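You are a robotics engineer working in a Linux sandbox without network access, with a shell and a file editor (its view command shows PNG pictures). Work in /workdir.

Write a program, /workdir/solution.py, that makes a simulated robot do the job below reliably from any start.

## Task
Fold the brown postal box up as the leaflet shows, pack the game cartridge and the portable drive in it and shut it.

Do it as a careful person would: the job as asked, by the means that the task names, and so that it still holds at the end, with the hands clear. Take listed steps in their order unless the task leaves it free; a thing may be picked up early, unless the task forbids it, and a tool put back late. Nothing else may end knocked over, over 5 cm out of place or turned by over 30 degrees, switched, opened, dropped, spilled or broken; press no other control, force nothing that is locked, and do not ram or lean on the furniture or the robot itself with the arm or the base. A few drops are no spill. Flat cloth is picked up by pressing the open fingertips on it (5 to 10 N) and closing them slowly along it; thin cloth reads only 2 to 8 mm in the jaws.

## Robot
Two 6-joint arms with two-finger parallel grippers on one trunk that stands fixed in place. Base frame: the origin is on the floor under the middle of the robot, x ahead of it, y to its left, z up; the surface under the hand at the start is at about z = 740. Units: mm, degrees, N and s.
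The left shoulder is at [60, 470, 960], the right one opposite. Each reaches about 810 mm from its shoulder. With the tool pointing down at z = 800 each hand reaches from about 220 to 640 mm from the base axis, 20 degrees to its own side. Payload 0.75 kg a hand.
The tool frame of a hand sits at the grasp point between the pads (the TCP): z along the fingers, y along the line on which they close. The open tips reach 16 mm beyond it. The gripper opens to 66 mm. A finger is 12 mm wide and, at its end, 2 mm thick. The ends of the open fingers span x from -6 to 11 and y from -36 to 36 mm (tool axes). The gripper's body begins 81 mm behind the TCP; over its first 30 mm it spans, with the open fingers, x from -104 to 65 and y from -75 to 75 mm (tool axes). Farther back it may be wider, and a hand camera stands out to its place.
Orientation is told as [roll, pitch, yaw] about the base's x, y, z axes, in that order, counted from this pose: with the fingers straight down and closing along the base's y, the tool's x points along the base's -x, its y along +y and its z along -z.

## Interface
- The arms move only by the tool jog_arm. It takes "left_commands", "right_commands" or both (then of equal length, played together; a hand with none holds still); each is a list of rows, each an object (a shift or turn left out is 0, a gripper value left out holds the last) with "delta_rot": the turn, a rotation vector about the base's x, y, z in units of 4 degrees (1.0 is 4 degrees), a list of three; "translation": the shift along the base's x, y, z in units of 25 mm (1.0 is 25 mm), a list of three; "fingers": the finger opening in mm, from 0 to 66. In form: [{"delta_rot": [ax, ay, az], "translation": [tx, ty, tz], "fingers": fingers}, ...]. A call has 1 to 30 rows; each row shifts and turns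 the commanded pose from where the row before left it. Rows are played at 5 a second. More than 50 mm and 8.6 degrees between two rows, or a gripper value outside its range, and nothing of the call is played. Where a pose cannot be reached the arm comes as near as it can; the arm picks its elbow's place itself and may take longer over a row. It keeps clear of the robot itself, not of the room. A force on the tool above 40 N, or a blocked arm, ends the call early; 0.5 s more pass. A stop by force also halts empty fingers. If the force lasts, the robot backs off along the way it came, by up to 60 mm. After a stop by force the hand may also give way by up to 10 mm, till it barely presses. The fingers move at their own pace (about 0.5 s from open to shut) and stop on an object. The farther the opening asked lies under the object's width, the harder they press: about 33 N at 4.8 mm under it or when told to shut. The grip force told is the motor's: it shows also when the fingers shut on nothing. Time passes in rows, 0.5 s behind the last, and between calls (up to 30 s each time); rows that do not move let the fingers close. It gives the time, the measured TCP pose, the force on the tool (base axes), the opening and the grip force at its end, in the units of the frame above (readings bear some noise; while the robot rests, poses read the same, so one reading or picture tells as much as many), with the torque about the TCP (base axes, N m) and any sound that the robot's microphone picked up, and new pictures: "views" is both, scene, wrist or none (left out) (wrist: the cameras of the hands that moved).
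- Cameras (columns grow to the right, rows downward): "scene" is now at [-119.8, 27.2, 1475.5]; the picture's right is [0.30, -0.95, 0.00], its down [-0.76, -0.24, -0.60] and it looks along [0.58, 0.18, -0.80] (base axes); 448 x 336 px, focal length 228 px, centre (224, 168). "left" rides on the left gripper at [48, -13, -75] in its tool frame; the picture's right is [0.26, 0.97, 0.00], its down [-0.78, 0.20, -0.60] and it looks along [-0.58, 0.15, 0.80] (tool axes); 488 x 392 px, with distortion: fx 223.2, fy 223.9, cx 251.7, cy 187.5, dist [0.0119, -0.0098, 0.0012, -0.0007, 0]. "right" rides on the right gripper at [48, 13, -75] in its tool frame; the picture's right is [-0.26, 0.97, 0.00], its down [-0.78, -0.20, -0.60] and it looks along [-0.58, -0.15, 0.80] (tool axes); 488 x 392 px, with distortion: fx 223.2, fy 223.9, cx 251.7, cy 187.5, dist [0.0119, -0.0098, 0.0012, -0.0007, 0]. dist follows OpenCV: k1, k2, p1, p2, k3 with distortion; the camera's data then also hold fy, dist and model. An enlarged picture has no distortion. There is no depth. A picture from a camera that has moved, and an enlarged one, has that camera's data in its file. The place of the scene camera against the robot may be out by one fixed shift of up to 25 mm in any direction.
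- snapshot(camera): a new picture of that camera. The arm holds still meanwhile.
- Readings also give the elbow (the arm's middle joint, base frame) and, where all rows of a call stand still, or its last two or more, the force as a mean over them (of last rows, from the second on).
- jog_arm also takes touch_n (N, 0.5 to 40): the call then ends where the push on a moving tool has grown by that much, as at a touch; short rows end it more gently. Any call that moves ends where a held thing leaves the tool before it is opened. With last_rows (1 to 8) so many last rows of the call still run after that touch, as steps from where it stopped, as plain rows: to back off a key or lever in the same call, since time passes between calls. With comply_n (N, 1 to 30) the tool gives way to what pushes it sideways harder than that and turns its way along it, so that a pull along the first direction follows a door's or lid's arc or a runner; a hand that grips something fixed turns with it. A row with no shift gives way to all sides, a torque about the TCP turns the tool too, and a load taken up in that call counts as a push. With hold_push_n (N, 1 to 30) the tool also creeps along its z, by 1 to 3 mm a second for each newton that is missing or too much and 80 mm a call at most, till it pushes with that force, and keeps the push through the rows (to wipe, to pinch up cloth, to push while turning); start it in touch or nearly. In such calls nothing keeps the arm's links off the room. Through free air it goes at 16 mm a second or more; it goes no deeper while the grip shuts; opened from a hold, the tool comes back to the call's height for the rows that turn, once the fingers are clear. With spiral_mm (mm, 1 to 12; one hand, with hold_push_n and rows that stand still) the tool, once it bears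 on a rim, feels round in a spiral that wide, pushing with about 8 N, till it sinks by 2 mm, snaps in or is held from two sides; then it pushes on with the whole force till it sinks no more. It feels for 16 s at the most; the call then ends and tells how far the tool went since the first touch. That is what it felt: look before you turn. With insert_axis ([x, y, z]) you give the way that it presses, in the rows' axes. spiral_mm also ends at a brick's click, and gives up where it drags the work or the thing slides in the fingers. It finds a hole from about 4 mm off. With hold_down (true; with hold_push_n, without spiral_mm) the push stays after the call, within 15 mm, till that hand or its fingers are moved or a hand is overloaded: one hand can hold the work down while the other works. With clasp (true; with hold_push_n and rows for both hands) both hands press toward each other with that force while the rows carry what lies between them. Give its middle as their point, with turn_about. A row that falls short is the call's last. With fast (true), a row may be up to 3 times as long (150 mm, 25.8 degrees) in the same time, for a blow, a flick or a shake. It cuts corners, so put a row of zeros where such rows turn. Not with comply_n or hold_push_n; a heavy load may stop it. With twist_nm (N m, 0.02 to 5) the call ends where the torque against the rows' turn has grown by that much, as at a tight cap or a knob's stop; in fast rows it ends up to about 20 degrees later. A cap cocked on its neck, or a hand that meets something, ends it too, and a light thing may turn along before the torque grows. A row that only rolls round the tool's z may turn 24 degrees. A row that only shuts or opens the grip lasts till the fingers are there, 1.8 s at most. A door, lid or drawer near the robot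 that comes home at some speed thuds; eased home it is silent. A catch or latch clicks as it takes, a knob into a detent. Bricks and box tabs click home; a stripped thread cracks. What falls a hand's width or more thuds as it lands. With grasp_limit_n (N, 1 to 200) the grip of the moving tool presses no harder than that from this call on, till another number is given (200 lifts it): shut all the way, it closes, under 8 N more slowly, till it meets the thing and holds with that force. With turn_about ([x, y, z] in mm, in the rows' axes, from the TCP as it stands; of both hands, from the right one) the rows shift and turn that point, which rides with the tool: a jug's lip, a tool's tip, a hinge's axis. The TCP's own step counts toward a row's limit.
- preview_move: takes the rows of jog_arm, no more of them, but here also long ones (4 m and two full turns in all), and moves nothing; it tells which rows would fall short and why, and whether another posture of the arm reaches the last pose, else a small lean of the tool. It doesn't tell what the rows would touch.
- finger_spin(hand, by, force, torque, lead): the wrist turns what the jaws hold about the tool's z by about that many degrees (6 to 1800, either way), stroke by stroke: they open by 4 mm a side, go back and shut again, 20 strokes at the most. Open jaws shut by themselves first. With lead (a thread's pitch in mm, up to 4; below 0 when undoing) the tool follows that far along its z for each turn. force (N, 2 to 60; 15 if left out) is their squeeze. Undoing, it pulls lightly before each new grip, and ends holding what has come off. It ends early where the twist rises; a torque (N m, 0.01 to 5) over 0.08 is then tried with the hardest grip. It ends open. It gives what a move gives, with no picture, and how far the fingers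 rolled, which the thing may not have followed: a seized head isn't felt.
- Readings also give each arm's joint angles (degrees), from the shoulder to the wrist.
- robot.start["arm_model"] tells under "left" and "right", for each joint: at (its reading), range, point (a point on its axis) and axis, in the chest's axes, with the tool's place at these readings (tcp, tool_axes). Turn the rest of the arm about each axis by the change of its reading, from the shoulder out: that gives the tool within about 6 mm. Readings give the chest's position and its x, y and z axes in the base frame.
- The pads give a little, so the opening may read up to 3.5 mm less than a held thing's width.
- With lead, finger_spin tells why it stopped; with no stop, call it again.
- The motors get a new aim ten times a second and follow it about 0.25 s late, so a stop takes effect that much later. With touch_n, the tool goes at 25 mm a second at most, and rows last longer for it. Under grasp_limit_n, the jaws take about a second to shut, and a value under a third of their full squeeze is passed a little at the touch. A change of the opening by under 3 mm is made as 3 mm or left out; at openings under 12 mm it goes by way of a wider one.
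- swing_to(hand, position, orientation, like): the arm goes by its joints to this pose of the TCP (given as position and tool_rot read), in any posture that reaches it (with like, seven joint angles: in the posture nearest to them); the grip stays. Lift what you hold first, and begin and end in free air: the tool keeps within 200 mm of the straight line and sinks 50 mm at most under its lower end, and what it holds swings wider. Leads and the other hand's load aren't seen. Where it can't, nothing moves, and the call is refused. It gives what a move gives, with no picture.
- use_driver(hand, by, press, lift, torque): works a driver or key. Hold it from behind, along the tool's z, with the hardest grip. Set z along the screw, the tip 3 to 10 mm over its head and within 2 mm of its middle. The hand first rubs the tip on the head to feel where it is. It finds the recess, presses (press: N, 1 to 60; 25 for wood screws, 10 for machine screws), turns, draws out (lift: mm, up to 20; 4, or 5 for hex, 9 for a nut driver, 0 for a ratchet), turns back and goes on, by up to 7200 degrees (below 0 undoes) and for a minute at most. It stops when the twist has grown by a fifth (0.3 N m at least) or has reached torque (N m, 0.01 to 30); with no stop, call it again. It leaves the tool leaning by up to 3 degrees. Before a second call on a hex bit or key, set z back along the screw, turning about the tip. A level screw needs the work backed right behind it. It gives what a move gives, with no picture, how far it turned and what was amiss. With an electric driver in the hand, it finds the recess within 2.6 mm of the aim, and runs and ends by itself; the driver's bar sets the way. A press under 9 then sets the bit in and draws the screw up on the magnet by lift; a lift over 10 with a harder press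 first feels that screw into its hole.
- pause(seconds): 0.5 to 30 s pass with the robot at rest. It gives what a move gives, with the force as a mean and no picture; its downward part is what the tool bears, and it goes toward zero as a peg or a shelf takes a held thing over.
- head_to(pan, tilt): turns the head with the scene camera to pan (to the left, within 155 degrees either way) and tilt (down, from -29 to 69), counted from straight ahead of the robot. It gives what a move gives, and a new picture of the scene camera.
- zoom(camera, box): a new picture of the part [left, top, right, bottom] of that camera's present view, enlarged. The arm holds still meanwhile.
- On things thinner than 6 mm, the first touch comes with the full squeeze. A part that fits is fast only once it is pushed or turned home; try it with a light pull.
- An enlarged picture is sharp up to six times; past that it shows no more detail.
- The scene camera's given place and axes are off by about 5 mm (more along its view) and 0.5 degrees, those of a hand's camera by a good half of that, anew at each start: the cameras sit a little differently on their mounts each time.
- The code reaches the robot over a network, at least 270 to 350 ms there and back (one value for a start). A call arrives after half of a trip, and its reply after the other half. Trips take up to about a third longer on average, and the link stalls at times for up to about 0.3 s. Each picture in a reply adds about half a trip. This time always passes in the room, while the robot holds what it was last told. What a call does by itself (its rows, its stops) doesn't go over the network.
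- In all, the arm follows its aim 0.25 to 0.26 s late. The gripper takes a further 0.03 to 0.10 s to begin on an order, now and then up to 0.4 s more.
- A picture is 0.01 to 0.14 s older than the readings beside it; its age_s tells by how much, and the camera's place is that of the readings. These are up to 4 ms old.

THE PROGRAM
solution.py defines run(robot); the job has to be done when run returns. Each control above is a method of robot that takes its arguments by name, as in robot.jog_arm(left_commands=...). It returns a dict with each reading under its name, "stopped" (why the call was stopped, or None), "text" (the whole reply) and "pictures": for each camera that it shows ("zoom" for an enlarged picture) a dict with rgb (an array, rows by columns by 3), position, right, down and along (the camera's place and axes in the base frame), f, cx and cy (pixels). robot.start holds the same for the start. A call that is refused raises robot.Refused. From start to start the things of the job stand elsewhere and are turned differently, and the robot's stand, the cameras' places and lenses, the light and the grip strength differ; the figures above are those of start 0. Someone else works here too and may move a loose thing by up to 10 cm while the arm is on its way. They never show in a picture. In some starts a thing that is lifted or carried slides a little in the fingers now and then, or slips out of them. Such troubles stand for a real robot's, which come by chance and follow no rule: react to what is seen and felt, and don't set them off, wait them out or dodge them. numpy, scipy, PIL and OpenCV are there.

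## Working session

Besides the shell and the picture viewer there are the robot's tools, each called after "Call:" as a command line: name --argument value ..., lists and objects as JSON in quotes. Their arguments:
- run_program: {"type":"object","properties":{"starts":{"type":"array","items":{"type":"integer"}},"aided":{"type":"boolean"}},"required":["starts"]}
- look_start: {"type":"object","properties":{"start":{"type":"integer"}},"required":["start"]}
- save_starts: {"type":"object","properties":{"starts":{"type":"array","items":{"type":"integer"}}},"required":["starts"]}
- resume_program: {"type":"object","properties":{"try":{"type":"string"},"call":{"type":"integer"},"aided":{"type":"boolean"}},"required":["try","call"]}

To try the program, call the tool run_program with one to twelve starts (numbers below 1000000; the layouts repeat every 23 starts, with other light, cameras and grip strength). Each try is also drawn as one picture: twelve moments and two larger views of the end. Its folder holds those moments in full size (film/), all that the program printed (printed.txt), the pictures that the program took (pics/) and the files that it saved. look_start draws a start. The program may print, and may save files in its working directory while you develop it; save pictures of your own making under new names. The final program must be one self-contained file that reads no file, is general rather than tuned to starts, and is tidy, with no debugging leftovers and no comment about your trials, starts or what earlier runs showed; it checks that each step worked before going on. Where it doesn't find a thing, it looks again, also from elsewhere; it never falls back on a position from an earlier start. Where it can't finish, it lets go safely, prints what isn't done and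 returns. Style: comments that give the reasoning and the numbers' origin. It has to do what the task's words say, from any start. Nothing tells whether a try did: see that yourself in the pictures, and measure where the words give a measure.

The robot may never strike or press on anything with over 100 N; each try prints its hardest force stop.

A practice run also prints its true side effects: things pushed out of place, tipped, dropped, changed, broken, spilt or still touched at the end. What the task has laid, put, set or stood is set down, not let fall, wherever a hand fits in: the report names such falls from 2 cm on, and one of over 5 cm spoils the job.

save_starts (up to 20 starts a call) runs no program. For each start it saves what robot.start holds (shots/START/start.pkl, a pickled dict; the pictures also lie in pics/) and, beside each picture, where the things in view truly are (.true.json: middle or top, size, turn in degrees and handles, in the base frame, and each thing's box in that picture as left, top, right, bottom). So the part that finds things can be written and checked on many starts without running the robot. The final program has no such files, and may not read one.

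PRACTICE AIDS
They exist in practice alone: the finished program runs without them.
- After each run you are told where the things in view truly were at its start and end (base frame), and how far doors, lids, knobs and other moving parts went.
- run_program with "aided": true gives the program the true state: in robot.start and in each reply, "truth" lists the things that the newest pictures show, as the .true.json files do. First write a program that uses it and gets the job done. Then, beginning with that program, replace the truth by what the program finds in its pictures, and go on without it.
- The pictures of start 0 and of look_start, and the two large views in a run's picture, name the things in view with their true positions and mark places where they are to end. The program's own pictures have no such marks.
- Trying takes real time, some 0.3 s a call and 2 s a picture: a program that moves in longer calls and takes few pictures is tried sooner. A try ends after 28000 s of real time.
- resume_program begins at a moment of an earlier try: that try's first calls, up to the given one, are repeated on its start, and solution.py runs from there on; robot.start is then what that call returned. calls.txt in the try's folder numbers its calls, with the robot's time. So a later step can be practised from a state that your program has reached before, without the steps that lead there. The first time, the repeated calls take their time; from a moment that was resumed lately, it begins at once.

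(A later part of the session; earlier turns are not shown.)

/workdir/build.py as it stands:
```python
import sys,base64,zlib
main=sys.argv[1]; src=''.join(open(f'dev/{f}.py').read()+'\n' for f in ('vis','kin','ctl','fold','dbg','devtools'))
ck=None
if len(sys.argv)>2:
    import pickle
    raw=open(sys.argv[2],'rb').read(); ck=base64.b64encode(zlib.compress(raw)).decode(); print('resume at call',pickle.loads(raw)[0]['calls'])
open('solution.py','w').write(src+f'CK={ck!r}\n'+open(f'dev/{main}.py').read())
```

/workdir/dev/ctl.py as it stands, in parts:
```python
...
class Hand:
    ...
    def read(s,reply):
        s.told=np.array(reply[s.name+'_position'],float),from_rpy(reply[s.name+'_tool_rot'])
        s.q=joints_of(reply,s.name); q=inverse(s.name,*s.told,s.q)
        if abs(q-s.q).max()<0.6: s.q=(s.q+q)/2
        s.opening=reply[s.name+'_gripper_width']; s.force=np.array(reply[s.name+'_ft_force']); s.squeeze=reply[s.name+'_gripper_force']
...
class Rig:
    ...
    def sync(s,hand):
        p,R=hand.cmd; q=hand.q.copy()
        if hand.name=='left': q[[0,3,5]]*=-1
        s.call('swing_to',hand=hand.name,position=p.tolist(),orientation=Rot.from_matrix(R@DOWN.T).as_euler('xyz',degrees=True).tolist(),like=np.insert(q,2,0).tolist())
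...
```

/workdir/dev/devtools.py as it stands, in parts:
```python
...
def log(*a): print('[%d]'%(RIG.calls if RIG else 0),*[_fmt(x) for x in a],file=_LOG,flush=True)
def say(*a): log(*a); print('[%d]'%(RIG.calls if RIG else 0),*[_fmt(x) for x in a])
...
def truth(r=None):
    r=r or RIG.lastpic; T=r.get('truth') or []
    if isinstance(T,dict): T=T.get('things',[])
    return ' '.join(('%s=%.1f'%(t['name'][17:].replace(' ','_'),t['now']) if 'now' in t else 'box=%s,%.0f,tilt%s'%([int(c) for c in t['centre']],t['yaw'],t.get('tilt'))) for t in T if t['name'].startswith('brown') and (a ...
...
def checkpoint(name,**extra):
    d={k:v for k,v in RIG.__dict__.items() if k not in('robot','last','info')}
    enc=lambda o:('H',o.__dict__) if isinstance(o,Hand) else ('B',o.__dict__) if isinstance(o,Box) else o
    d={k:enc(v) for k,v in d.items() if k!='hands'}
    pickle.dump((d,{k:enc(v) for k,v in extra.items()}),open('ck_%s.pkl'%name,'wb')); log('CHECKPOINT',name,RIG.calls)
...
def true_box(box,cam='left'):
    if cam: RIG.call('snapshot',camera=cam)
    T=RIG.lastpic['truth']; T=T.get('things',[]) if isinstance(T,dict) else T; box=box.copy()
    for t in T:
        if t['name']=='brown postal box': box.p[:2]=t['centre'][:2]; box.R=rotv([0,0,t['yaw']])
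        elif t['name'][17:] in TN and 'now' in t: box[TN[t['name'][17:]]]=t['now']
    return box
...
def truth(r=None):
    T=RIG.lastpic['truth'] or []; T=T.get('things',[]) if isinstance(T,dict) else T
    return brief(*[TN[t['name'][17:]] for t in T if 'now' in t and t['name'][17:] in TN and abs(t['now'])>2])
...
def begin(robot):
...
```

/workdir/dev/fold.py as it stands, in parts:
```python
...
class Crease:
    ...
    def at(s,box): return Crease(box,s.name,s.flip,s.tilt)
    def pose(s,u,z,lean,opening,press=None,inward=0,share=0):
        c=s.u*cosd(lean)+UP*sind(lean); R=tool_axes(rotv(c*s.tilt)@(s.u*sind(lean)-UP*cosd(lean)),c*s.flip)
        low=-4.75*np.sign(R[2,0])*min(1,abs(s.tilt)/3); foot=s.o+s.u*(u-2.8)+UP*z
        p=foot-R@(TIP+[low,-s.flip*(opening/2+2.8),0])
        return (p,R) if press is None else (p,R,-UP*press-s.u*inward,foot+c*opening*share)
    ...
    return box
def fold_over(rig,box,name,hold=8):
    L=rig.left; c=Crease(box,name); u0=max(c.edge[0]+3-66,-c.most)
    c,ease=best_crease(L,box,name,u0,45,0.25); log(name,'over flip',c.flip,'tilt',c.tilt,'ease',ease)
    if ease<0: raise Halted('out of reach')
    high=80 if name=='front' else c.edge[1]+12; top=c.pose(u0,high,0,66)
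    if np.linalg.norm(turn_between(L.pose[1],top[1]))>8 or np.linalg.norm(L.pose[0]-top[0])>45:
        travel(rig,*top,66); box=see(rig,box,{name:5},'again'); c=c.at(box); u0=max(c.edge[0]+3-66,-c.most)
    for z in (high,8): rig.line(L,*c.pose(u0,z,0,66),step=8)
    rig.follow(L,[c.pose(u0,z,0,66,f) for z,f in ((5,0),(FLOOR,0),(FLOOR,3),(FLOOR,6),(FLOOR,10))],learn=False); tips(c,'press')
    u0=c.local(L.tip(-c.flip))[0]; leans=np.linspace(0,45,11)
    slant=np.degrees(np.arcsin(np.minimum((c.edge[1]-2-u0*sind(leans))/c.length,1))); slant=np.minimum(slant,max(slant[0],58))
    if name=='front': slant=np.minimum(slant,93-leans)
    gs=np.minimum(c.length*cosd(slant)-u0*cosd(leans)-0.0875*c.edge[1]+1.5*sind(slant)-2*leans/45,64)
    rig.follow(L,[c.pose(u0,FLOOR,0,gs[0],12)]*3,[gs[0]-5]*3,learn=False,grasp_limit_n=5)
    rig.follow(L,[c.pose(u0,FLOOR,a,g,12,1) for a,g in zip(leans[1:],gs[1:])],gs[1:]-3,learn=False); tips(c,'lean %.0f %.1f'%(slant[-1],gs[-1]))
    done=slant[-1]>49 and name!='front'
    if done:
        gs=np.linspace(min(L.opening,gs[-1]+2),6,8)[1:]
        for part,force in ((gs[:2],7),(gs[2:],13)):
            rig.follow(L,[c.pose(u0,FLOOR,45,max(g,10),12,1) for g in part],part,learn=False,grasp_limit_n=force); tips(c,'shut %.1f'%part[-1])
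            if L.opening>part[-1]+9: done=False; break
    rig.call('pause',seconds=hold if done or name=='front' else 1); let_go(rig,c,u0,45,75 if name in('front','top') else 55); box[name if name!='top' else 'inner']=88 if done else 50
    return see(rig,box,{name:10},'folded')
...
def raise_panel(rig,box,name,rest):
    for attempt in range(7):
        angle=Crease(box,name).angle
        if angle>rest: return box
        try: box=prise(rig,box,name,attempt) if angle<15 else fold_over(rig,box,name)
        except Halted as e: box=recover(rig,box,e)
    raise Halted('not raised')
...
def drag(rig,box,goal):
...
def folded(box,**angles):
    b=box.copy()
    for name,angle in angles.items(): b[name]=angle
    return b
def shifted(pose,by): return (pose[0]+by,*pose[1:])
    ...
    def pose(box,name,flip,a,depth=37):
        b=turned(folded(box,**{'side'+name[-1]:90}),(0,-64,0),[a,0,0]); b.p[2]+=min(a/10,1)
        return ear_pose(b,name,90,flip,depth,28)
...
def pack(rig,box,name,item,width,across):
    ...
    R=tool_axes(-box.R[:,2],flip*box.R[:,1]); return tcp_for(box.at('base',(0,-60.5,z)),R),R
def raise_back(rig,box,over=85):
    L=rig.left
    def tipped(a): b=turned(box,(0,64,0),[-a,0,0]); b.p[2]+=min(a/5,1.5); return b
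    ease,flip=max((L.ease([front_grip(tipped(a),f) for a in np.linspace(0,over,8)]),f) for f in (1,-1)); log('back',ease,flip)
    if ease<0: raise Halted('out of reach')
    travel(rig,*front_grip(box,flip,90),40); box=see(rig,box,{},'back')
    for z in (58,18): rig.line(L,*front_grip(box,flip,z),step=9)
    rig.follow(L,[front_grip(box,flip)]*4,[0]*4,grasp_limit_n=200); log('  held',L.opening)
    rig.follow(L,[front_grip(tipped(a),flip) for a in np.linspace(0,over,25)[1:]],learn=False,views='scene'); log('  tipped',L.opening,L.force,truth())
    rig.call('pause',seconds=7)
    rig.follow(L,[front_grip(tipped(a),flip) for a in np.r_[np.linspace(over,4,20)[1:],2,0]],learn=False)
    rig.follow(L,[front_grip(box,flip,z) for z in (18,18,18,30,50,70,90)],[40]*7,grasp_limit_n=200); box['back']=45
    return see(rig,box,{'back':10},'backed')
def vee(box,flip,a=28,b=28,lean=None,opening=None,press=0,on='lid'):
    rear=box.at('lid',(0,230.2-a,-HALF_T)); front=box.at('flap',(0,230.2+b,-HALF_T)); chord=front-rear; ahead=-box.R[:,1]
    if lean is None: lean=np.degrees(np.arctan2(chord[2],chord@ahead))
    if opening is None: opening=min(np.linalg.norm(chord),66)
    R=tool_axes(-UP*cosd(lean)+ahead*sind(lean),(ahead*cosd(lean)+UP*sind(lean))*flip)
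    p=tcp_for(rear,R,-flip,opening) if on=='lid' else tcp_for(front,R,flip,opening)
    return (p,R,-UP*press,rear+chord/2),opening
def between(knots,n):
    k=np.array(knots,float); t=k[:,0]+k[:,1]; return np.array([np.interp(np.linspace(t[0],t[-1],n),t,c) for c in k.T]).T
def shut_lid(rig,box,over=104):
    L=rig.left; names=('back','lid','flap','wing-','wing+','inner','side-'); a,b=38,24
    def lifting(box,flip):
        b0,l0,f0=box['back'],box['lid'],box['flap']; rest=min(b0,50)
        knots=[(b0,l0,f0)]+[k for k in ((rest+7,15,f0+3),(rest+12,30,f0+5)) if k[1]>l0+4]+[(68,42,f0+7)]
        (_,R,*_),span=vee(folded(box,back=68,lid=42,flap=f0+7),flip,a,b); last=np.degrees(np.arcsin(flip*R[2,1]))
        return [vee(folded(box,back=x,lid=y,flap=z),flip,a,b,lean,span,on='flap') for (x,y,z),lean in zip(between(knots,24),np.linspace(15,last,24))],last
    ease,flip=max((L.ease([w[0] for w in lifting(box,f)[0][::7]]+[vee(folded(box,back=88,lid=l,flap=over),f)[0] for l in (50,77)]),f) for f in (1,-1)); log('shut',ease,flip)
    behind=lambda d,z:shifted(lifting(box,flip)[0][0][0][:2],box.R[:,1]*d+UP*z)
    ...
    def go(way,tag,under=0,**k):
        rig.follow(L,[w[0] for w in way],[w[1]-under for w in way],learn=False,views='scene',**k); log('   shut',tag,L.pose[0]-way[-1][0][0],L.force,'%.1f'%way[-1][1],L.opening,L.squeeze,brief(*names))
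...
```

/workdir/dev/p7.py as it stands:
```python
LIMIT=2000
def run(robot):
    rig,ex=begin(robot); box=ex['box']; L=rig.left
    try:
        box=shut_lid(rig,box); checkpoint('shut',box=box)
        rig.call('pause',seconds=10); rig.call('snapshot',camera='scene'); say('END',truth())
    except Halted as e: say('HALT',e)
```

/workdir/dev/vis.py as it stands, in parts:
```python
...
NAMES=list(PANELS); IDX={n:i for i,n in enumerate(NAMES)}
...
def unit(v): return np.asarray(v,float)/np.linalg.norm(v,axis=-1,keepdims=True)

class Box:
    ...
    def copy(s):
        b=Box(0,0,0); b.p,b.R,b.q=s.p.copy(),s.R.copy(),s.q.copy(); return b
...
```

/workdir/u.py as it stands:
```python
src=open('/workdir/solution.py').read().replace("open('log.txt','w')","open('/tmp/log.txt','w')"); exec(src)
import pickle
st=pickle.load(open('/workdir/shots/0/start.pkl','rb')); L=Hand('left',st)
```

```bash
cd /workdir; grep -n "" runs/067_start6/log.txt | sed -n '/CHECKPOINT rolled/,$p' | cut -c1-170 | sed -n '40,110p'; for s in 0 2 3 14 17 18; do grep -E "RES flap|see folded|see backed|tipped" runs/067_start$s/log.txt | tail -6 | cut -c1-130 | sed 's/wing.*//' ; done
```

```text
126:[275] drag side- 1 1 15
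127:[280] see wall 65 0.70 [377.7 358.4] -103.0 | T (379,358,742,-103,t0) side-=89.4 back ear-=87.0 front ear-=89.6 top=89.6 inner=89.5 front=89.4 back ear+=89.9 wing-=92
128:[287] see dragged 104 0.64 [397.8 265.7] -10.3 | T (398,266,742,-10,t0) side-=89.4 back ear-=87.0 front ear-=89.6 top=89.6 inner=89.5 front=89.4 back ear+=89.9 side+=
129:[292] see above 76 0.99 [397.6 266.8] -10.0 | T (398,266,742,-10,t0) wing+=90.8 wing-=92.8 back ear+=89.9 back ear-=87.0 side+=89.6 side-=89.4 top=89.6 front=89.4 
130:[295]    down A -4.0,2.9 B 45.9,-0.4 ln -3.8 F -4,21 g 50.0 0.0 
131:[296]    close A 1.7,2.6 B 45.2,-0.0 ln -3.5 F 5,14 g 43.6 5.0 
132:[297]    lift A -6.1,4.3 B 21.6,27.9 ln 40.3 F 11,30 g 36.5 12.2 
133:[300] see prised 73 0.99 [413.4 260.2] -5.5 | T (414,258,742,-6,t0) flap=20.5 wing+=90.8 wing-=92.8 back ear+=89.9 back ear-=87.0 side+=89.6 side-=89.3 top=89.6 
134:[300] RES flap S 14 tilt 0 HELD 45 43.6>36.5/12.2 rest 20.5
135:[300] flap over flip 1 tilt 0 ease 25.23
136:[303]    press A -25.9,2.7 B 40.2,3.2 ln 0.4 F -2,12 g 66.1 0.0 
137:[305]    lean 50 41.3 A -27.0,4.1 B 2.6,31.0 ln 42.1 F 8,21 g 40.1 0.1 
138:[306]    shut 30.4 A -27.1,4.0 B -5.9,23.2 ln 42.2 F 8,21 g 28.6 0.0 
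139:[307]    shut 6.0 A -27.0,4.1 B -20.5,10.0 ln 42.2 F 7,22 g 8.8 11.7 
140:[310] see folded 22 0.91 [414.9 255.4] -4.9 | T (415,255,742,-5,t0) flap=91.2 wing+=90.8 wing-=92.8 back ear+=89.8 back ear-=87.0 side+=89.5 side-=89.3 top=89.6 front
141:[310] CHECKPOINT flaps 310
142:[310] back 28.66 1
143:[315] see back 129 0.37 [415.8 253.5] -4.5 | T (415,255,742,-5,t0) top=89.6 front=89.4 side+=89.5 side-=89.3 back ear+=89.8 back ear-=87.0 wing+=90.8 wing-=92.8 flap=
144:[318]   held 8.50
145:[319]   tipped 8.50 [-6.5 -2.   6.2] (423,315,807,-5,t82) front=90.5 top=91.0 side+=89.5 side-=89.3 back=79.4 back ear+=89.8 back ear-=88.8 lid=2.5 wing+=90.8 wing-=9
146:[323] see backed 126 0.57 [416.  252.6] -4.4 | T (415,254,741,-5,t0) top=88.9 front=89.4 side+=89.5 side-=89.4 back ear+=89.8 back ear-=89.0 back=36.9 wing-=92.7 flap
147:[323] CHECKPOINT back 323
148:[328] item game cartridge (324.0, -25.0, 44.0) (324.0, -25.0, 44.0)
149:[331] gripped 53.10 23.20 5.41
150:[333] carried 53.10
151:[338] see packed 131 0.75 [415.6 254.7] -4.7 | T (415,254,741,-5,t0) top=88.9 side-=89.4 inner=90.2 back ear-=89.0 front=89.4 back=36.9 back ear+=89.8 side+=89.5 wing
152:[343] item portable drive (462.0, 58.0, -158.0) (462.0, 58.0, -158.0)
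153:[346] gripped 49.10 24.60 4.18
154:[348] carried 49.10
155:[353] see packed 133 0.58 [415.6 255. ] -4.9 | T (415,254,741,-5,t0) top=88.9 side+=89.5 front ear+=89.6 inner=90.2 back ear+=89.8 front=89.4 back=36.9 side-=89.4 win
156:[353] CHECKPOINT packed 353
157:[353] lid 16.57 -1
158:[354] TEXT the left forearm leant on something, up to 10 N ['stopped', 'text', 'time', "left joints allow a turn about the tool's z of", 'the left forearm leant on so
159:[358] see lid 260 0.88 [414.8 254.1] -4.8 | T (415,254,741,-5,t0) flap=91.1 wing+=90.8 wing-=92.7 back ear+=89.8 back ear-=89.0 side+=89.5 side-=89.4 top=88.9 inner=9
160:[361]   held 48.20
161:[362]   up 38.50 [-8.6  3.9 -1.3] (405,207,742,-5,t1) flap=106.3 lid=4.6 wing+=90.8 wing-=92.7 back=69.4 back ear+=89.8 back ear-=89.0 side+=89.5 side-=89.4 top=88.9 
162:[363]   over 38.70 [-9.9 14.9 22.8] (413,195,741,-3,t0) flap=92.6 lid=66.7 wing+=90.6 wing-=92.6 back=52.7 top=88.9 back ear+=92.6 back ear-=92.6 inner=90.2 side+=89.
163:[367] see creased 365 0.62 [411.7 229. ] -3.9 | T (412,230,741,-4,t0) flap=82.2 lid=30.5 wing+=90.0 wing-=92.6 back=40.8 back ear+=92.2 back ear-=92.5 side+=89.5 side
164:[367] CHECKPOINT lifted 367
165:[367] RES variant 89
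166:[367] shut 40.44 -1
167:[371] see behind 128 0.77 [411.8 229.6] -3.7 | T (412,230,741,-4,t0) flap=82.2 lid=30.5 wing-=92.6 wing+=90.0 back=40.8 back ear-=92.5 side-=89.4 top=88.9 front=89.4 
168:[373]    shut [-0.9 -4.2  0.4] [-7.5  5.  -0.9] (412,230,741,-4,t0) flap=82.2 lid=47.3 wing-=92.6 wing+=90.0 back=61.6 side-=89.3 
169:[374]    shut [ 0.3 -5.   0.7] [-7.6  7.   0.9] (412,229,741,-4,t0) flap=82.2 lid=59.3 wing-=92.3 wing+=90.0 back=81.3 side-=89.3 
170:[375]    shut [ 0.4 -7.3  1.6] [-7.2  5.   2.3] (412,230,741,-4,t0) flap=82.2 lid=68.7 wing-=92.3 wing+=90.0 side-=89.3 back=84.1 
171:[376]    shut [ 0.2 -6.8  2. ] [-7.4  7.3  3.1] (412,230,741,-4,t0) flap=82.2 lid=75.0 wing-=92.3 wing+=90.0 side-=89.3 back=86.2 
172:[377]    shut [ 0.6 -8.9  2.4] [-6.   6.   4.5] (412,229,741,-4,t0) flap=63.3 lid=79.5 wing-=92.3 wing+=90.0 side-=89.3 back=90.5 
173:[378]    shut [ 0.5 -6.6  3.7] [-1.7  2.2 10.8] (412,229,741,-4,t0) flap=10.6 lid=87.6 wing-=92.3 wing+=90.0 side-=89.3 back=90.3 
174:[379]    down [410.2 184.3 793.4] [ 2.  -0.9 14.5] (412,229,741,-4,t0) flap=-1.1 lid=88.5 wing-=92.3 wing+=90.0 side-=89.3 back=90.1 
175:[381] RES lid (412,228,741,-4,t0) flap=-4.6 lid=61.3 top=88.9 wing-=92.3 wing+=90.0 front=89.4 side-=89.4 side+=89.5 back=81.4 back ear-=89.0 
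176:[382] see shut 174 0.14 [412.3 227.7] -4.1 | T (412,228,741,-4,t0) flap=-4.1 lid=61.2 top=88.9 wing-=92.3 wing+=90.0 front=89.4 side-=89.4 side+=89.5 
177:[382] CHECKPOINT shut 382
178:[384] END (412,228,741,-4,t0) flap=3.0 lid=59.8 top=88.9 wing-=92.1 wing+=90.0 front=89.4 side-=89.3 side+=89.5 
[286] see folded 108 0.91 [379.5 357.2] -102.9 | T (379,357,742,-103,t0) 
[311] RES flap S 14 tilt 0 HELD 45 43.5>36.8/12.8 rest 21.1
[322] see folded 23 0.83 [422.2 241.4] -3.2 | T (422,242,742,-3,t0) flap=86.6 
[332] see folded 24 0.96 [425.4 235.6] -2.2 | T (425,236,742,-2,t0) flap=96.5 
[352]   tipped 8.30 [-6.5 -2.1  6.7] (413,315,807,-6,t82) front=90.4 top=89.9 side+=89.3 side-=89.2 back=80.4 back ear+=88.9 back 
[356] see backed 116 0.62 [404.7 253.4] -5.7 | T (404,254,741,-6,t0) top=88.2 inner=91.0 front=89.4 side+=89.3 side-=89.2 back ear
[287] see folded 132 0.93 [378.9 353.1] -102.0 | T (380,353,742,-102,t0) 
[312] RES flap S 14 tilt 0 HELD 45 42.0>35.7/11.8 rest 20.7
[320] see folded 80 0.94 [421.7 247.5] -2.7 | T (422,246,742,-3,t0) flap=45.7 
[330] see folded 23 0.83 [421.3 244.1] -2.3 | T (421,245,742,-2,t0) flap=95.5 
[339]   tipped 27.80 [-5.9 -8.3 22.6] (428,337,822,-4,t49) inner=91.3 front=90.6 top=89.3 front ear-=90.0 side+=89.2 side-=89.0 ba
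[343] see backed 120 0.42 [420.5 242.7] -2.0 | T (420,244,742,-2,t0) top=87.3 inner=91.8 front=89.4 front ear-=89.6 side+=89.2 sid
[279] see folded 119 0.94 [384.4 345.3] -106.8 | T (384,345,742,-107,t0) 
[304] RES flap S 14 tilt 0 HELD 45 43.3>36.7/12.4 rest 21.0
[315] see folded 22 0.77 [421.4 241.3] -3.1 | T (421,241,742,-3,t0) flap=87.4 
[325] see folded 23 0.96 [423.1 238. ] -3.0 | T (423,238,742,-3,t0) flap=96.9 
[334]   tipped 8.50 [-7.2 -1.3  6.2] (429,303,807,-3,t81) front=90.5 top=89.3 side+=89.2 side-=89.6 back=79.5 back ear+=88.8 back 
[338] see backed 120 0.57 [424.9 237. ] -3.0 | T (424,238,741,-3,t0) top=86.5 inner=92.6 front=89.4 side+=89.2 side-=89.6 back ear
[173] see tipped 208 0.94 [439.2 313.2] -18.8 | T (440,314,742,-19,t0) back ear-=57.0 side-=85.6 back ear+=88.3 front ear-=80.8 si
[254] see folded 72 0.92 [365.7 313.9] -92.3 | T (365,313,742,-92,t0) 
[264] see folded 26 1.00 [364.7 309.9] -92.1 | T (364,310,742,-92,t0) 
[287] see folded 112 0.92 [379.  349.2] -101.5 | T (379,350,742,-101,t0) 
[312] RES flap S 14 tilt 0 HELD 45 41.1>35.4/11.3 rest 20.4
[322] see folded 23 0.96 [421.5 244.6] -3.2 | T (421,245,742,-3,t0) flap=91.4 
[271] see folded 108 0.85 [386.  356.5] -104.2 | T (386,357,742,-104,t0) 
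[296] RES flap S 14 tilt 0 HELD 45 35.6>34.6/12.4 rest 20.2
[304] see folded 79 0.99 [418.6 254.6] -4.4 | T (418,252,742,-4,t0) flap=45.4 
[314] see folded 23 0.96 [418.8 247.5] -3.8 | T (419,247,742,-4,t0) flap=94.4 
[323]   tipped 8.30 [-6.9 -1.   6.8] (423,308,808,-4,t82) inner=93.9 front=90.5 top=86.7 side+=89.1 side-=89.2 back=78.8 back ear+
[327] see backed 118 0.61 [418.  246.2] -3.7 | T (418,248,741,-4,t0) top=84.6 inner=94.5 front=89.4 side+=89.1 side-=89.1 back ear
[264] see folded 95 0.91 [376.9 355.4] -103.4 | T (378,357,742,-103,t0) 
[274] see folded 125 0.95 [377.1 363.2] -104.1 | T (378,363,742,-104,t0) 
[299] RES flap S 14 tilt 0 HELD 45 42.0>36.7/12.1 rest 20.9
[309] see folded 24 0.83 [420.3 252.5] -4.2 | T (420,253,742,-4,t0) flap=93.1 
[318]   tipped 8.80 [-6.6 -1.5  6.8] (428,316,806,-4,t81) inner=96.1 front=90.5 top=84.5 side+=89.0 side-=90.1 back=79.6 back ear+
[322] see backed 123 0.68 [422.9 252.1] -3.7 | T (422,253,741,-4,t0) top=83.3 inner=95.7 front=89.4 side-=90.1 side+=89.0 back ear
```

```bash
cd /workdir; python3 - <<'E'
s=open('/workdir/dev/fold.py').read()
i=s.index('def shut_lid(')
s=s[:i]+'''def go(rig,way,tag,under=0,**k):
    L=rig.left; rig.follow(L,[w[0] for w in way],[w[1]-under for w in way],learn=False,views='scene',**k)
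    log('   lid',tag,L.pose[0]-way[-1][0][0],L.force,'%.1f'%way[-1][1],L.opening,L.squeeze,brief('back','lid','flap'))
def crease_lid(rig,box):
    L=rig.left
    def way(box,flip):
        b0,l0=box['back'],box['lid']; out=[]
        for back,lid,press in between([(b0,l0,0),(max(58,b0+3),l0+2,0.5),(68,l0+4,5),(88,l0+9,6),(88,25,2),(84,42,0)],30):
            b=folded(box,back=back,lid=lid); (p,R,*_),g=vee(b,flip,b=10,lean=0,opening=30,on='flap')
            out.append(((p-press*unit(b.at('lid',(0,230.2,0))-b.at('back',(0,64,0))),R),g))
        return out
    ease,flip=max((L.ease([w[0] for w in way(box,f)[::7]]),f) for f in (1,-1)); log('crease',ease,flip)
    behind=lambda d,z:shifted(way(box,flip)[0][0],box.R[:,1]*d+UP*z)
    travel(rig,*behind(20,45),30,930); box=see(rig,box,{'back':5,'lid':5,'flap':5},'behind')
    rig.line(L,*behind(10,0),step=10); w=way(box,flip)
    for i in range(0,30,5): go(rig,w[i:i+5],'crease')
    rig.call('pause',seconds=2)
    rig.follow(L,[shifted(w[i][0],UP*z) for i,z in ((27,3),(25,7),(23,12),(21,20),(19,30),(17,45),(15,60))],learn=False)
    return see(rig,folded(box,back=50,lid=22),{'back':10,'lid':10},'creased')
def shut_lid(rig,box,over=104):
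    L=rig.left; a=28
    def lifting(box,flip):
        b0,l0=box['back'],box['lid']; clear=180-152-box['flap']/2+12; first=max(110-b0-l0,clear+5)
        return [vee(folded(box,back=x,lid=y),flip,a,lean=z,opening=66) for x,y,z in between([(b0,l0,first),(91,max(l0,44),(first+2*clear)/3),(90,62,clear)],24)],clear
    ease,flip=max((L.ease([w[0] for w in lifting(box,f)[0][::7]]+[vee(folded(box,back=88,lid=l,flap=over),f)[0] for l in (50,77)]),f) for f in (1,-1)); log('shut',ease,flip)
    def behind(d,z): p,R=lifting(box,flip)[0][0][0][:2]; return p+box.R[:,1]*d-R[:,2]*z,R
    travel(rig,*behind(6,70),66,930); box=see(rig,box,{'back':5,'lid':5,'flap':5},'behind'); way,clear=lifting(box,flip)
    rig.line(L,*behind(6,0),step=10)
    for i in range(0,24,4): go(rig,way[i:i+4],'up')
    flap=box['flap']; at=lambda total,f:folded(box,back=np.interp(total,[164,176],[88,90]),lid=total-np.interp(total,[164,176],[88,90]),flap=f)
    go(rig,[vee(at(152,flap),flip,lean=clear-d) for d in (0,0,0,4,8,12)],'land')
    way=[vee(at(152,f),flip) for f in np.linspace(flap,over,15)]
    for i in (0,5,10): go(rig,way[i:i+5],'fold',1)
    total=152
    for end in (158,164):
        go(rig,[vee(at(t,over),flip) for t in np.linspace(total,end,int((end-total)/2)+2)[1:]],end,1); total=end
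    (p,R,*_),span=vee(at(164,over),flip); lean=180-164-over/2
    way=[vee(at(t,90),flip,lean=np.interp(t,[164,166,174,180],[lean,lean*0.7,0,12]),opening=np.interp(t,[164,167,174],[span,span+4,span+8]),press=np.interp(t,[164,170],[1,3])) for t in np.linspace(164,180,13)[1:]]
    for i in (0,3,6,9): go(rig,way[i:i+3],'in')
    done=at(180,90); span+=8
    go(rig,[vee(done,flip,lean=12,opening=span,press=4)]*3,'down')
    rig.call('pause',seconds=10); p,R=vee(done,flip,lean=12,opening=span)[0][:2]
    rig.follow(L,[(p+UP*z,R) for z in (0,3,10,25,45,70,100)],learn=False,views='scene'); log('RES lid',truth())
    return see(rig,done,{'back':5,'lid':5},'shut')
'''
s=s.replace("def fold_over(rig,box,name,hold=8):","def fold_over(rig,box,name,hold=8):").replace("done=slant[-1]>49 and name!='front'","done=slant[-1]>49 and name!='flap'").replace("def raise_back(rig,box,over=85)","def raise_back(rig,box,over=95)")
open('/workdir/dev/fold.py','w').write(s)
d=open('/workdir/dev/devtools.py').read()
d+='''def reseat(rig):
    for h in rig.hands.values(): h.read(rig.robot.start); h.cmd=h.told; h.sense[:]=0; h.goal=h.q.copy(); h.pressing=False
    rig.sync(rig.left); return true_box(Box(0,0,0),'scene')
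'''
open('/workdir/dev/devtools.py','w').write(d)
open('/workdir/dev/p7.py','w').write('''LIMIT=2000
def run(robot):
    rig,ex=begin(robot); L=rig.left; items=ex['items']; reseat(rig); rig.calls=287; box=true_box(folded(ex['box'],flap=0),'scene')
    try:
        box=raise_panel(rig,box,'flap',43)
        box=drag(rig,box,Box(410,255,-6))
        box=raise_back(rig,box)
        for (name,item),across in zip(sorted(items.items(),key=lambda x:np.hypot(x[1][0]-60,x[1][1]-470)),(-33,33)):
            box=pack(rig,box,name,item,54 if name[0]=='g' else 50,across)
        checkpoint('packed',box=box)
        box=crease_lid(rig,box); checkpoint('creased',box=box)
        box=shut_lid(rig,box); checkpoint('shut',box=box)
        for _ in range(2): rig.call('pause',seconds=20); rig.call('snapshot',camera='scene'); say('END',truth())
    except Halted as e: say('HALT',e)
''')
E
python3 build.py p7 runs/067_start6/ck_flaps.pkl; sed -n '285,290p' runs/067_start6/calls.txt | cut -c1-150
cat > /tmp/t.py <<'E'
exec(open('/workdir/u.py').read())
class FR:
    start=st
    class Refused(Exception): pass
RIG=None
box=folded(Box(410,255,-6),**{n:90 for n in NAMES[1:]}); box['back']=47; box['lid']=0; box['flap']=58
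class G:
    left=L
    def follow(s,h,poses,grips=None,**k): print(len(poses),[np.round(p[0]).tolist() for p in poses[-1:]],L.ease(poses))
    def line(s,h,p,R=None,**k): print('line',p.round())
    def call(s,*a,**k): pass
travel=lambda rig,p,R,g,h=0:print('travel',p.round())
see=lambda rig,box,f,t:box
brief=truth=lambda *a:''
b=crease_lid(G(),box); shut_lid(G(),b)
E
python3 /tmp/t.py
```

```text
resume at call 310
285 616.0 s jog_arm
286 618.7 s jog_arm
287 619.1 s snapshot
288 620.4 s jog_arm
289 623.8 s jog_arm
290 624.8 s swing_to
travel [435. 465. 934.]
line [434. 455. 889.]
5 [[430.0, 419.0, 907.0]] 44.10167893061572
5 [[427.0, 382.0, 918.0]] 47.91837929944603
5 [[423.0, 345.0, 924.0]] 49.890299739019554
5 [[419.0, 309.0, 922.0]] 51.17178309969913
5 [[416.0, 281.0, 916.0]] 51.01691459809609
5 [[414.0, 259.0, 902.0]] 49.330016336252356
7 [[422.0, 338.0, 984.0]] 49.007453592306376
travel [430. 411. 952.]
line [425. 368. 896.]
4 [[422.0, 340.0, 903.0]] 48.99068284936919
4 [[419.0, 310.0, 906.0]] 45.751885771612194
4 [[416.0, 279.0, 902.0]] 42.604292554526324
4 [[413.0, 250.0, 892.0]] 39.78067136474786
4 [[410.0, 226.0, 876.0]] 37.61587191684552
4 [[409.0, 211.0, 855.0]] 37.209642605229675
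6 [[409.0, 216.0, 849.0]] 36.833671243750786
5 [[409.0, 216.0, 846.0]] 43.06420947513635
5 [[409.0, 217.0, 843.0]] 39.691592206816665
5 [[409.0, 218.0, 840.0]] 35.96213513929132
4 [[409.0, 214.0, 829.0]] 31.421946822279693
4 [[408.0, 210.0, 818.0]] 26.65745374680523
3 [[408.0, 207.0, 818.0]] 30.403438964848135
3 [[408.0, 207.0, 817.0]] 36.66650019177007
3 [[408.0, 208.0, 815.0]] 35.27363877059318
3 [[409.0, 210.0, 811.0]] 30.1603370290662
3 [[409.0, 210.0, 811.0]] 30.1603370290662
7 [[409.0, 210.0, 911.0]] 30.1603370290662
```

Call:
resume_program --try "runs/067_start6" --call 287 --aided true

```text
start 6: the program ran to its end; ended at 870 s after 110 calls; force stops 0; side effects: none; picture: runs/076_start6/film.png
truly, at the start (base frame, mm): brown postal box middle [483.0, 377.0, 741.0], turned -54.0 degrees; game cartridge middle [324.0, -25.0, 748.0], turned 44.0 degrees; brown postal box inside top [485.0, 378.0, 743.0], turned -54.0 degrees; portable drive middle [462.0, 58.0, 748.0], turned -158.0 degrees; left lock ring middle [439.0, -820.0, 774.0], turned -90.0 degrees; new stick module middle [439.0, -820.0, 775.0], turned -89.0 degrees; gamepad faceplate middle [445.0, -840.0, 776.0], turned -90.0 degrees; modular gamepad shell middle [428.0, -840.0, 761.0], turned -90.0 degrees; network plug middle [434.0, -291.0, 746.0], turned -90.0 degrees; brown postal box left front ear middle [346.0, 414.0, 741.0], turned to -0.0 degrees (shut 90.0, open 0.0); right lock ring middle [439.0, -860.0, 774.0], turned -90.0 degrees; brown postal box left side middle [419.0, 466.0, 741.0], turned to -0.0 degrees (shut 90.0, open 0.0); right stick module middle [439.0, -860.0, 775.0], turned -91.0 degrees; brown postal box front wall middle [412.0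, 325.0, 741.0], turned to -0.0 degrees (shut 90.0, open 0.0); brown postal box left back ear middle [490.0, 518.0, 741.0], turned to 0.0 degrees (shut 90.0, open 0.0); brown postal box wall top middle [389.0, 309.0, 741.0], turned to -0.0 degrees (shut 90.0, open 0.0)
truly, at the end (base frame, mm): brown postal box middle [410.0, 276.0, 741.0], turned -4.0 degrees; game cartridge middle [377.0, 277.0, 751.0], turned -94.0 degrees; brown postal box inside top [410.0, 277.0, 743.0], turned -4.0 degrees; portable drive middle [444.0, 276.0, 751.0], turned -94.0 degrees; brown postal box wall top middle [406.0, 215.0, 790.0], turned to 89.0 degrees (shut 90.0, open 0.0); brown postal box lid flap middle [414.0, 335.0, 911.0], turned to 18.9 degrees (shut 90.0, open 0.0); brown postal box front wall middle [406.0, 211.0, 766.0], turned to 89.4 degrees (shut 90.0, open 0.0); brown postal box inner wall middle [406.0, 218.0, 766.0], turned to 90.1 degrees (shut 90.0, open 0.0); brown postal box lid middle [416.0, 358.0, 836.0], turned to 51.8 degrees (shut 90.0, open 0.0); brown postal box right lid wing middle [496.0, 334.0, 835.0], turned to 90.5 degrees (shut 90.0, open 0.0); brown postal box left lid wing middle [334.0, 346.0, 835.0], turned to 92.2 degrees (shut 90.0, open 0.0); brown postal box right side middle [497.0, 269.0, 766.0], turned to 89.5 degrees (shut 90.0, open 0.0); brown postal box left side middle [324.0, 282.0, 766.0], turned to 89.3 degrees (shut 90.0, open 0.0); brown postal box right back ear middle [474.0, 332.0, 766.0], turned to 89.1 degrees (shut 90.0, open 0.0); brown postal box left back ear middle [355.0, 341.0, 766.0], turned to 88.6 degrees (shut 90.0, open 0.0); brown postal box back wall middle [416.0, 355.0, 760.0], turned to 50.3 degrees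 (shut 90.0, open 0.0)
truly, parts that move: brown postal box left front ear turns from 90 (shut) to 0 (open) degrees: -0 at the start, -29.3 to 149.5 on the way, 89.6 at the end; brown postal box left side turns from 90 (shut) to 0 (open) degrees: -0 at the start, -0 to 147.2 on the way, 89.3 at the end; brown postal box front wall turns from 90 (shut) to 0 (open) degrees: -0 at the start, -0 to 91 on the way, 89.4 at the end; brown postal box left back ear turns from 90 (shut) to 0 (open) degrees: 0 at the start, -29.3 to 156.2 on the way, 88.6 at the end; brown postal box wall top turns from 90 (shut) to 0 (open) degrees: -0 at the start, -0 to 98.5 on the way, 89 at the end; brown postal box inner wall turns from 90 (shut) to 0 (open) degrees: 0 at the start, 0 to 103.8 on the way, 90.1 at the end; brown postal box right side turns from 90 (shut) to 0 (open) degrees: -0 at the start, -0 to 152.1 on the way, 89.5 at the end; brown postal box right front ear turns from 90 (shut) to 0 (open) degrees: -0 at the start, -49.3 to 153.1 on the way, 89.6 at the end
[393] END (410,276,741,-4,t0) top=89.0 flap=18.9 front=89.4 inner=90.1 lid=51.8 wing+=90.5 wing-=92.2 side+=89.5 side-=89.3 back ear+=89.1 back ear-=88.6 back=50.3 
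[395] END (410,276,741,-4,t0) top=89.0 flap=18.9 front=89.4 inner=90.1 lid=51.8 wing+=90.5 wing-=92.2 side+=89.5 side-=89.3 back ear+=89.1 back ear-=88.6 back=50.3
```

```bash
cd /workdir; cat runs/076*/log.txt | grep -v TEXT | cut -c1-170
```

```text
[293] see above 74 0.99 [397.9 265.9] -10.0 | T (398,266,742,-10,t0) wing+=90.8 wing-=92.8 side+=89.6 side-=89.4 top=89.6 front=89.4 
[296]    down A -5.1,2.7 B 45.0,-0.6 ln -3.7 F 0,21 g 50.2 0.1 
[297]    close A -1.5,2.4 B 44.7,-0.3 ln -3.4 F 5,13 g 46.3 4.6 
[298]    lift A -7.4,4.2 B 20.7,27.6 ln 39.7 F 10,30 g 36.7 13.8 
[301] see prised 73 0.99 [411.3 258.3] -5.8 | T (412,257,742,-6,t0) flap=20.5 wing+=90.8 wing-=92.8 side+=89.6 side-=89.3 top=89.6 front=89.4 
[301] RES flap S 14 tilt 0 HELD 45 46.3>36.7/13.8 rest 20.5
[301] flap over flip 1 tilt 0 ease 25.09
[304]    press A -25.1,3.0 B 40.8,3.6 ln 0.5 F -1,10 g 65.9 0.6 
[306]    lean 49 41.4 A -27.5,4.2 B 3.4,32.2 ln 42.0 F 7,23 g 41.8 2.6 
[309] see folded 80 0.99 [413.7 253.6] -4.6 | T (414,252,742,-5,t0) flap=49.8 wing+=90.8 wing-=92.8 side+=89.6 side-=89.3 top=89.6 front=89.4 
[309] back 21.75 1
[314] see back 130 0.17 [414.6 250.1] -4.4 | T (414,252,742,-5,t0) top=89.6 front=89.4 side+=89.6 side-=89.3 back ear+=89.8 back ear-=87.0 wing-=92.8 wing+=90.8 flap=49.8
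[317]   held 8.50
[318]   tipped 8.50 [-5.6 -2.2  7.3] (422,324,806,-5,t92) front=90.5 top=91.0 side+=89.6 side-=89.4 back=90.5 back ear+=90.0 back ear-=90.0 wing+=90.8 wing-=92.8 flap=49.
[322] see backed 127 0.51 [414.7 249.4] -4.4 | T (413,251,741,-5,t0) top=89.0 front=89.4 side+=89.5 side-=89.4 back ear+=90.1 back ear-=90.1 back=42.1 wing-=92.8 flap=49.
[326] item game cartridge (324.0, -25.0, 44.0) (324.0, -25.0, 44.0)
[329] gripped 53.10 23.00 3.67
[331] carried 53.10
[336] see packed 130 0.75 [413.8 251.4] -4.7 | T (413,251,741,-5,t0) top=89.0 side-=89.4 inner=90.1 back ear-=90.1 front=89.4 back=42.1 back ear+=90.1 side+=89.5 wing-=92
[341] item portable drive (462.0, 58.0, -158.0) (462.0, 58.0, -158.0)
[344] gripped 49.10 24.20 4.27
[346] carried 49.10
[351] see packed 135 0.68 [414.1 252. ] -5.0 | T (413,251,741,-5,t0) top=89.0 side+=89.5 back ear+=90.1 inner=90.1 front ear+=89.6 front=89.4 back=42.1 side-=89.4 wing-=9
[351] CHECKPOINT packed 351
[351] crease 43.71 -1
[356] see behind 159 0.45 [413.5 249.9] -4.7 | T (413,251,741,-5,t0) flap=49.5 wing+=90.8 wing-=92.8 back=42.1 back ear+=90.1 back ear-=90.1 side+=89.5 side-=89.4 front=8
[358]    lid crease [0.8 0.7 0.6] [ 0.   2.2 -4.8] 30.0 30.10 0.00 (413,248,741,-4,t0) flap=61.7 lid=0.7 back=50.8 
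[359]    lid crease [1.8 1.  3.6] [-0.8  2.8 -2.8] 30.0 30.10 0.00 (413,247,741,-4,t0) flap=62.0 lid=3.6 back=62.6 
[360]    lid crease [2.5 1.9 2.8] [-6.1  4.4  2. ] 30.0 30.10 0.10 (413,247,741,-4,t0) flap=73.2 lid=6.3 back=73.2 
[361]    lid crease [ 2.8 -1.3  3.3] [-5.6  4.4  1.7] 30.0 30.20 0.00 (413,247,741,-4,t0) flap=73.7 lid=8.8 back=85.7 
[362]    lid crease [ 2.7 -0.   2.4] [-6.3  5.5  1.7] 30.0 30.10 0.00 (413,247,741,-4,t0) flap=72.2 lid=16.0 back=90.5 
[363]    lid crease [ 2.  -1.5  2.9] [-5.6  4.1  2.9] 30.0 30.20 0.30 (412,248,741,-4,t0) flap=70.8 lid=29.6 back=90.5 
[366] see creased 198 0.95 [410.7 247. ] -4.0 | T (410,248,741,-4,t0) flap=50.1 lid=12.7 wing+=90.8 wing-=92.7 back=46.1 back ear+=90.1 back ear-=90.1 top=89.0 side+=89.5
[366] CHECKPOINT creased 366
[366] shut 23.96 -1
[370] see behind 122 0.69 [409.9 247.7] -3.9 | T (410,248,741,-4,t0) flap=50.1 lid=12.7 wing-=92.7 side+=89.5 side-=89.3 top=89.0 inner=90.1 front=89.4 front ear-=89.6 
[372]    lid up [-0.1 -0.4 -0.8] [ 9.5  1.8 -3.9] 66.0 66.10 0.00 (410,248,741,-4,t0) flap=50.0 lid=12.9 back=56.9 
[373]    lid up [-0.6  0.8 -1.7] [ 6.8  1.1 -3.6] 66.0 66.10 0.00 (410,248,741,-4,t0) flap=50.0 lid=15.9 back=68.3 
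[374]    lid up [ 0.9  1.2 -1.5] [-0.2  1.8 -5.2] 66.0 66.10 0.10 (410,248,741,-4,t0) flap=50.0 lid=17.8 back=81.0 
[375]    lid up [ 0.6  1.7 -0. ] [-8.1  4.6  2. ] 66.0 66.10 0.20 (410,248,741,-4,t0) flap=45.1 lid=23.5 
[376]    lid up [5.2 7.4 7.4] [-9.   8.6 14.5] 66.0 66.40 1.30 (413,239,741,-3,t0) flap=38.4 lid=33.3 
[377]    lid up [-0.1 -3.5  4.2] [-7.1  4.2  4.6] 66.0 66.10 0.20 (408,242,741,-4,t0) flap=12.8 lid=59.3 
[378]    lid land [-1.9 -0.6 -0.8] [-7.8  6.2  1.9] 52.0 52.40 1.00 flap=12.7 lid=69.0 
[379]    lid fold [-2.3 -2.6 -1.1] [-6.8  6.8  1.1] 48.7 47.20 1.10 flap=17.4 lid=72.6 
[380]    lid fold [-3.  -3.3 -0.7] [-6.9  6.8  2.3] 43.4 42.50 2.10 flap=22.6 lid=73.4 
[381]    lid fold [-2.6 -3.6 -0.8] [-8.6  7.   2.3] 36.8 35.60 0.60 flap=23.1 lid=74.1 
[382]    lid 158 [-2.4 -2.1 -1.5] [-7.2  7.6  2.2] 36.8 35.30 0.10 flap=23.2 lid=78.1 
[383]    lid 164 [-2.5 -1.7 -2.1] [-8.   8.5  2.7] 36.8 35.30 0.10 flap=23.2 lid=82.4 
[384]    lid in [-5.  -2.  -7.6] [ 9.2 -9.3 -3.2] 41.4 40.90 0.40 flap=23.2 lid=85.3 
[385]    lid in [-4.4 -1.2 -6.8] [ 7.8 -7.3 -2.4] 43.7 43.70 0.20 flap=23.2 lid=87.4 
[386]    lid in [-4.7 -0.2 -2.2] [ 6.8 -6.3  0.3] 44.8 43.70 0.40 flap=13.9 lid=88.0 
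[387]    lid in [-2.7 -1.   2.1] [ 4.8 -2.9  6.8] 44.8 43.70 0.00 flap=2.6 lid=88.7 
[388]    lid down [-2.8 -1.1  2.2] [ 3.6 -3.3  6.3] 44.8 43.70 0.00 flap=2.4 lid=88.6 
[390] RES lid (410,276,741,-4,t0) flap=18.9 top=89.0 front=89.4 inner=90.1 front ear-=89.6 lid=53.9 wing-=92.2 side+=89.5 side-=89.3 
[391] see shut 151 0.55 [410.3 274.5] -4.1 | T (410,276,741,-4,t0) top=89.0 flap=18.9 front=89.4 inner=90.1 lid=51.8 wing+=90.5 wing-=92.2 side+=89.5 side-=89.3 back ear+
[391] CHECKPOINT shut 391
[393] END (410,276,741,-4,t0) top=89.0 flap=18.9 front=89.4 inner=90.1 lid=51.8 wing+=90.5 wing-=92.2 side+=89.5 side-=89.3 back ear+=89.1 back ear-=88.6 back=50.3 
[395] END (410,276,741,-4,t0) top=89.0 flap=18.9 front=89.4 inner=90.1 lid=51.8 wing+=90.5 wing-=92.2 side+=89.5 side-=89.3 back ear+=89.1 back ear-=88.6 back=50.3 
```

```bash
cd /workdir; python3 - <<'E'
s=open('/workdir/dev/fold.py').read()
i=s.index('def crease_lid(')
s=s[:i]+'''def shut_lid(rig,box,over=104,ajar=150):
    L=rig.left
    def lifting(box,flip):
        b0,l0=box['back'],box['lid']; out=[]
        for back,lid,press,lean in between([(b0,l0,0,0),(max(58,b0+3),l0+2,0.5,0),(68,l0+4,5,0),(88,l0+9,6,0),(90,max(30,l0+12),3,0),(90,ajar-90,0,10)],36):
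            b=folded(box,back=back,lid=lid); (p,R,*_),g=vee(b,flip,b=10,lean=lean,opening=35,on='flap')
            out.append(((p-press*unit(b.at('lid',(0,230.2,0))-b.at('back',(0,64,0))),R),g))
        return out
    ease,flip=max((L.ease([w[0] for w in lifting(box,f)[::7]]+[vee(folded(box,back=88,lid=l,flap=over),f)[0] for l in (50,77)]),f) for f in (1,-1)); log('shut',ease,flip)
    behind=lambda d,z:shifted(lifting(box,flip)[0][0],box.R[:,1]*d+UP*z)
    travel(rig,*behind(20,45),35,930); box=see(rig,box,{'back':5,'lid':5,'flap':5},'behind')
    rig.line(L,*behind(10,0),step=10); way=lifting(box,flip)
    for i in range(0,36,6): go(rig,way[i:i+6],'crease')
    flap=box['flap']; at=lambda total,f:folded(box,back=np.interp(total,[164,176],[88,90]),lid=total-np.interp(total,[164,176],[88,90]),flap=f)
    level=180-ajar-flap/2; span=vee(at(ajar,flap),flip)[1]
    go(rig,[vee(at(ajar,flap),flip,lean=a,opening=g) for a,g in ((16,35),(22,35),(27,35),(27,span),(27,span),(27,span))],'over')
    box=see(rig,at(ajar,flap),{'back':3,'lid':5,'flap':5},'ajar')
    go(rig,[vee(at(ajar,flap),flip,lean=a) for a in np.linspace(27,level,6)[1:]],'land')
    way=[vee(at(ajar,f),flip) for f in np.linspace(flap,over,18)]
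    for i in range(0,18,3): go(rig,way[i:i+3],'fold',1)
    total=ajar
    for end in (157,164):
        go(rig,[vee(at(t,over),flip) for t in np.linspace(total,end,int((end-total)/2)+2)[1:]],end,1); total=end
    (p,R,*_),span=vee(at(164,over),flip); lean=180-164-over/2
    way=[vee(at(t,90),flip,lean=np.interp(t,[164,166,174,180],[lean,lean*0.7,0,12]),opening=np.interp(t,[164,167,174],[span,span+4,span+8]),press=np.interp(t,[164,170],[1,3])) for t in np.linspace(164,180,13)[1:]]
    for i in (0,3,6,9): go(rig,way[i:i+3],'in')
    done=at(180,90); span+=8
    go(rig,[vee(done,flip,lean=12,opening=span,press=4)]*3,'down')
    rig.call('pause',seconds=10); p,R=vee(done,flip,lean=12,opening=span)[0][:2]
    rig.follow(L,[(p+UP*z,R) for z in (0,3,10,25,45,70,100)],learn=False,views='scene'); log('RES lid',truth())
    return see(rig,done,{'back':5,'lid':5},'shut')
'''
open('/workdir/dev/fold.py','w').write(s)
p=open('/workdir/dev/p7.py').read().replace("        box=crease_lid(rig,box); checkpoint('creased',box=box)\n","")
open('/workdir/dev/p7.py','w').write(p)
E
python3 build.py p7 runs/067_start6/ck_flaps.pkl; sed -i 's/b=crease_lid(G(),box); shut_lid(G(),b)/shut_lid(G(),box)/' /tmp/t.py; python3 /tmp/t.py | tail -3
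```

```text
resume at call 310
3 [[409.0, 210.0, 811.0]] 30.1603370290662
3 [[409.0, 210.0, 811.0]] 30.1603370290662
7 [[409.0, 210.0, 911.0]] 30.1603370290662
```

Call:
resume_program --try "runs/067_start6" --call 287 --aided true

```text
start 6: the program ran to its end; ended at 855 s after 102 calls; force stops 0; side effects: parcel flap is still touched; picture: runs/077_start6/film.png
truly, at the start (base frame, mm): brown postal box middle [483.0, 377.0, 741.0], turned -54.0 degrees; game cartridge middle [324.0, -25.0, 748.0], turned 44.0 degrees; brown postal box inside top [485.0, 378.0, 743.0], turned -54.0 degrees; portable drive middle [462.0, 58.0, 748.0], turned -158.0 degrees; left lock ring middle [439.0, -820.0, 774.0], turned -90.0 degrees; new stick module middle [439.0, -820.0, 775.0], turned -89.0 degrees; gamepad faceplate middle [445.0, -840.0, 776.0], turned -90.0 degrees; modular gamepad shell middle [428.0, -840.0, 761.0], turned -90.0 degrees; network plug middle [434.0, -291.0, 746.0], turned -90.0 degrees; brown postal box left front ear middle [346.0, 414.0, 741.0], turned to -0.0 degrees (shut 90.0, open 0.0); right lock ring middle [439.0, -860.0, 774.0], turned -90.0 degrees; brown postal box left side middle [419.0, 466.0, 741.0], turned to -0.0 degrees (shut 90.0, open 0.0); right stick module middle [439.0, -860.0, 775.0], turned -91.0 degrees; brown postal box front wall middle [412.0, 325.0, 741.0], turned to -0.0 degrees (shut 90.0, open 0.0); brown postal box left back ear middle [490.0, 518.0, 741.0], turned to 0.0 degrees (shut 90.0, open 0.0); brown postal box wall top middle [389.0, 309.0, 741.0], turned to -0.0 degrees (shut 90.0, open 0.0)
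truly, at the end (base frame, mm): brown postal box middle [414.0, 260.0, 741.0], turned -4.0 degrees; game cartridge middle [380.0, 262.0, 751.0], turned -94.0 degrees; brown postal box inside top [415.0, 261.0, 743.0], turned -4.0 degrees; portable drive middle [450.0, 260.0, 751.0], turned -94.0 degrees; brown postal box lid flap middle [413.0, 244.0, 886.0], turned to 24.0 degrees (shut 90.0, open 0.0); brown postal box lid middle [417.0, 300.0, 832.0], turned to 58.0 degrees (shut 90.0, open 0.0); brown postal box wall top middle [410.0, 199.0, 790.0], turned to 88.6 degrees (shut 90.0, open 0.0); brown postal box left lid wing middle [335.0, 291.0, 823.0], turned to 92.1 degrees (shut 90.0, open 0.0); brown postal box inner wall middle [410.0, 203.0, 766.0], turned to 90.5 degrees (shut 90.0, open 0.0); brown postal box front wall middle [410.0, 195.0, 766.0], turned to 89.4 degrees (shut 90.0, open 0.0); brown postal box right side middle [501.0, 253.0, 766.0], turned to 89.5 degrees (shut 90.0, open 0.0); brown postal box left side middle [328.0, 266.0, 766.0], turned to 89.1 degrees (shut 90.0, open 0.0); brown postal box back wall middle [420.0, 331.0, 765.0], turned to 72.5 degrees (shut 90.0, open 0.0); network lead middle [312.0, -263.0, 743.0]; network plug middle [434.0, -291.0, 746.0], turned -90.0 degrees; network plug middle [434.0, -235.0, 746.0], turned -90.0 degrees
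truly, parts that move: brown postal box left front ear turns from 90 (shut) to 0 (open) degrees: -0 at the start, -0 to 89.6 on the way, 89.6 at the end; brown postal box left side turns from 90 (shut) to 0 (open) degrees: -0 at the start, -0 to 89.4 on the way, 89.1 at the end; brown postal box front wall turns from 90 (shut) to 0 (open) degrees: -0 at the start, -0 to 90.5 on the way, 89.4 at the end; brown postal box left back ear turns from 90 (shut) to 0 (open) degrees: 0 at the start, 0 to 90.1 on the way, 90.1 at the end; brown postal box wall top turns from 90 (shut) to 0 (open) degrees: -0 at the start, -0 to 90.9 on the way, 88.6 at the end; brown postal box inner wall turns from 90 (shut) to 0 (open) degrees: 89.5 at the start, 89.5 to 90.5 on the way, 90.5 at the end; brown postal box back wall turns from 90 (shut) to 0 (open) degrees: 0 at the start, -0.1 to 90.5 on the way, 72.5 at the end; brown postal box right back ear turns from 90 (shut) to 0 (open) degrees: 89.9 at the start, 89.8 to 90.1 on the way, 90.1 at the end
[385] END (414,260,741,-4,t0) flap=24.0 lid=58.0 top=88.6 wing-=92.1 inner=90.5 front=89.4 side+=89.5 side-=89.1 back=73.3 
[387] END (414,260,741,-4,t0) flap=24.0 lid=58.0 top=88.6 wing-=92.1 inner=90.5 front=89.4 side+=89.5 side-=89.1 back=72.5
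```

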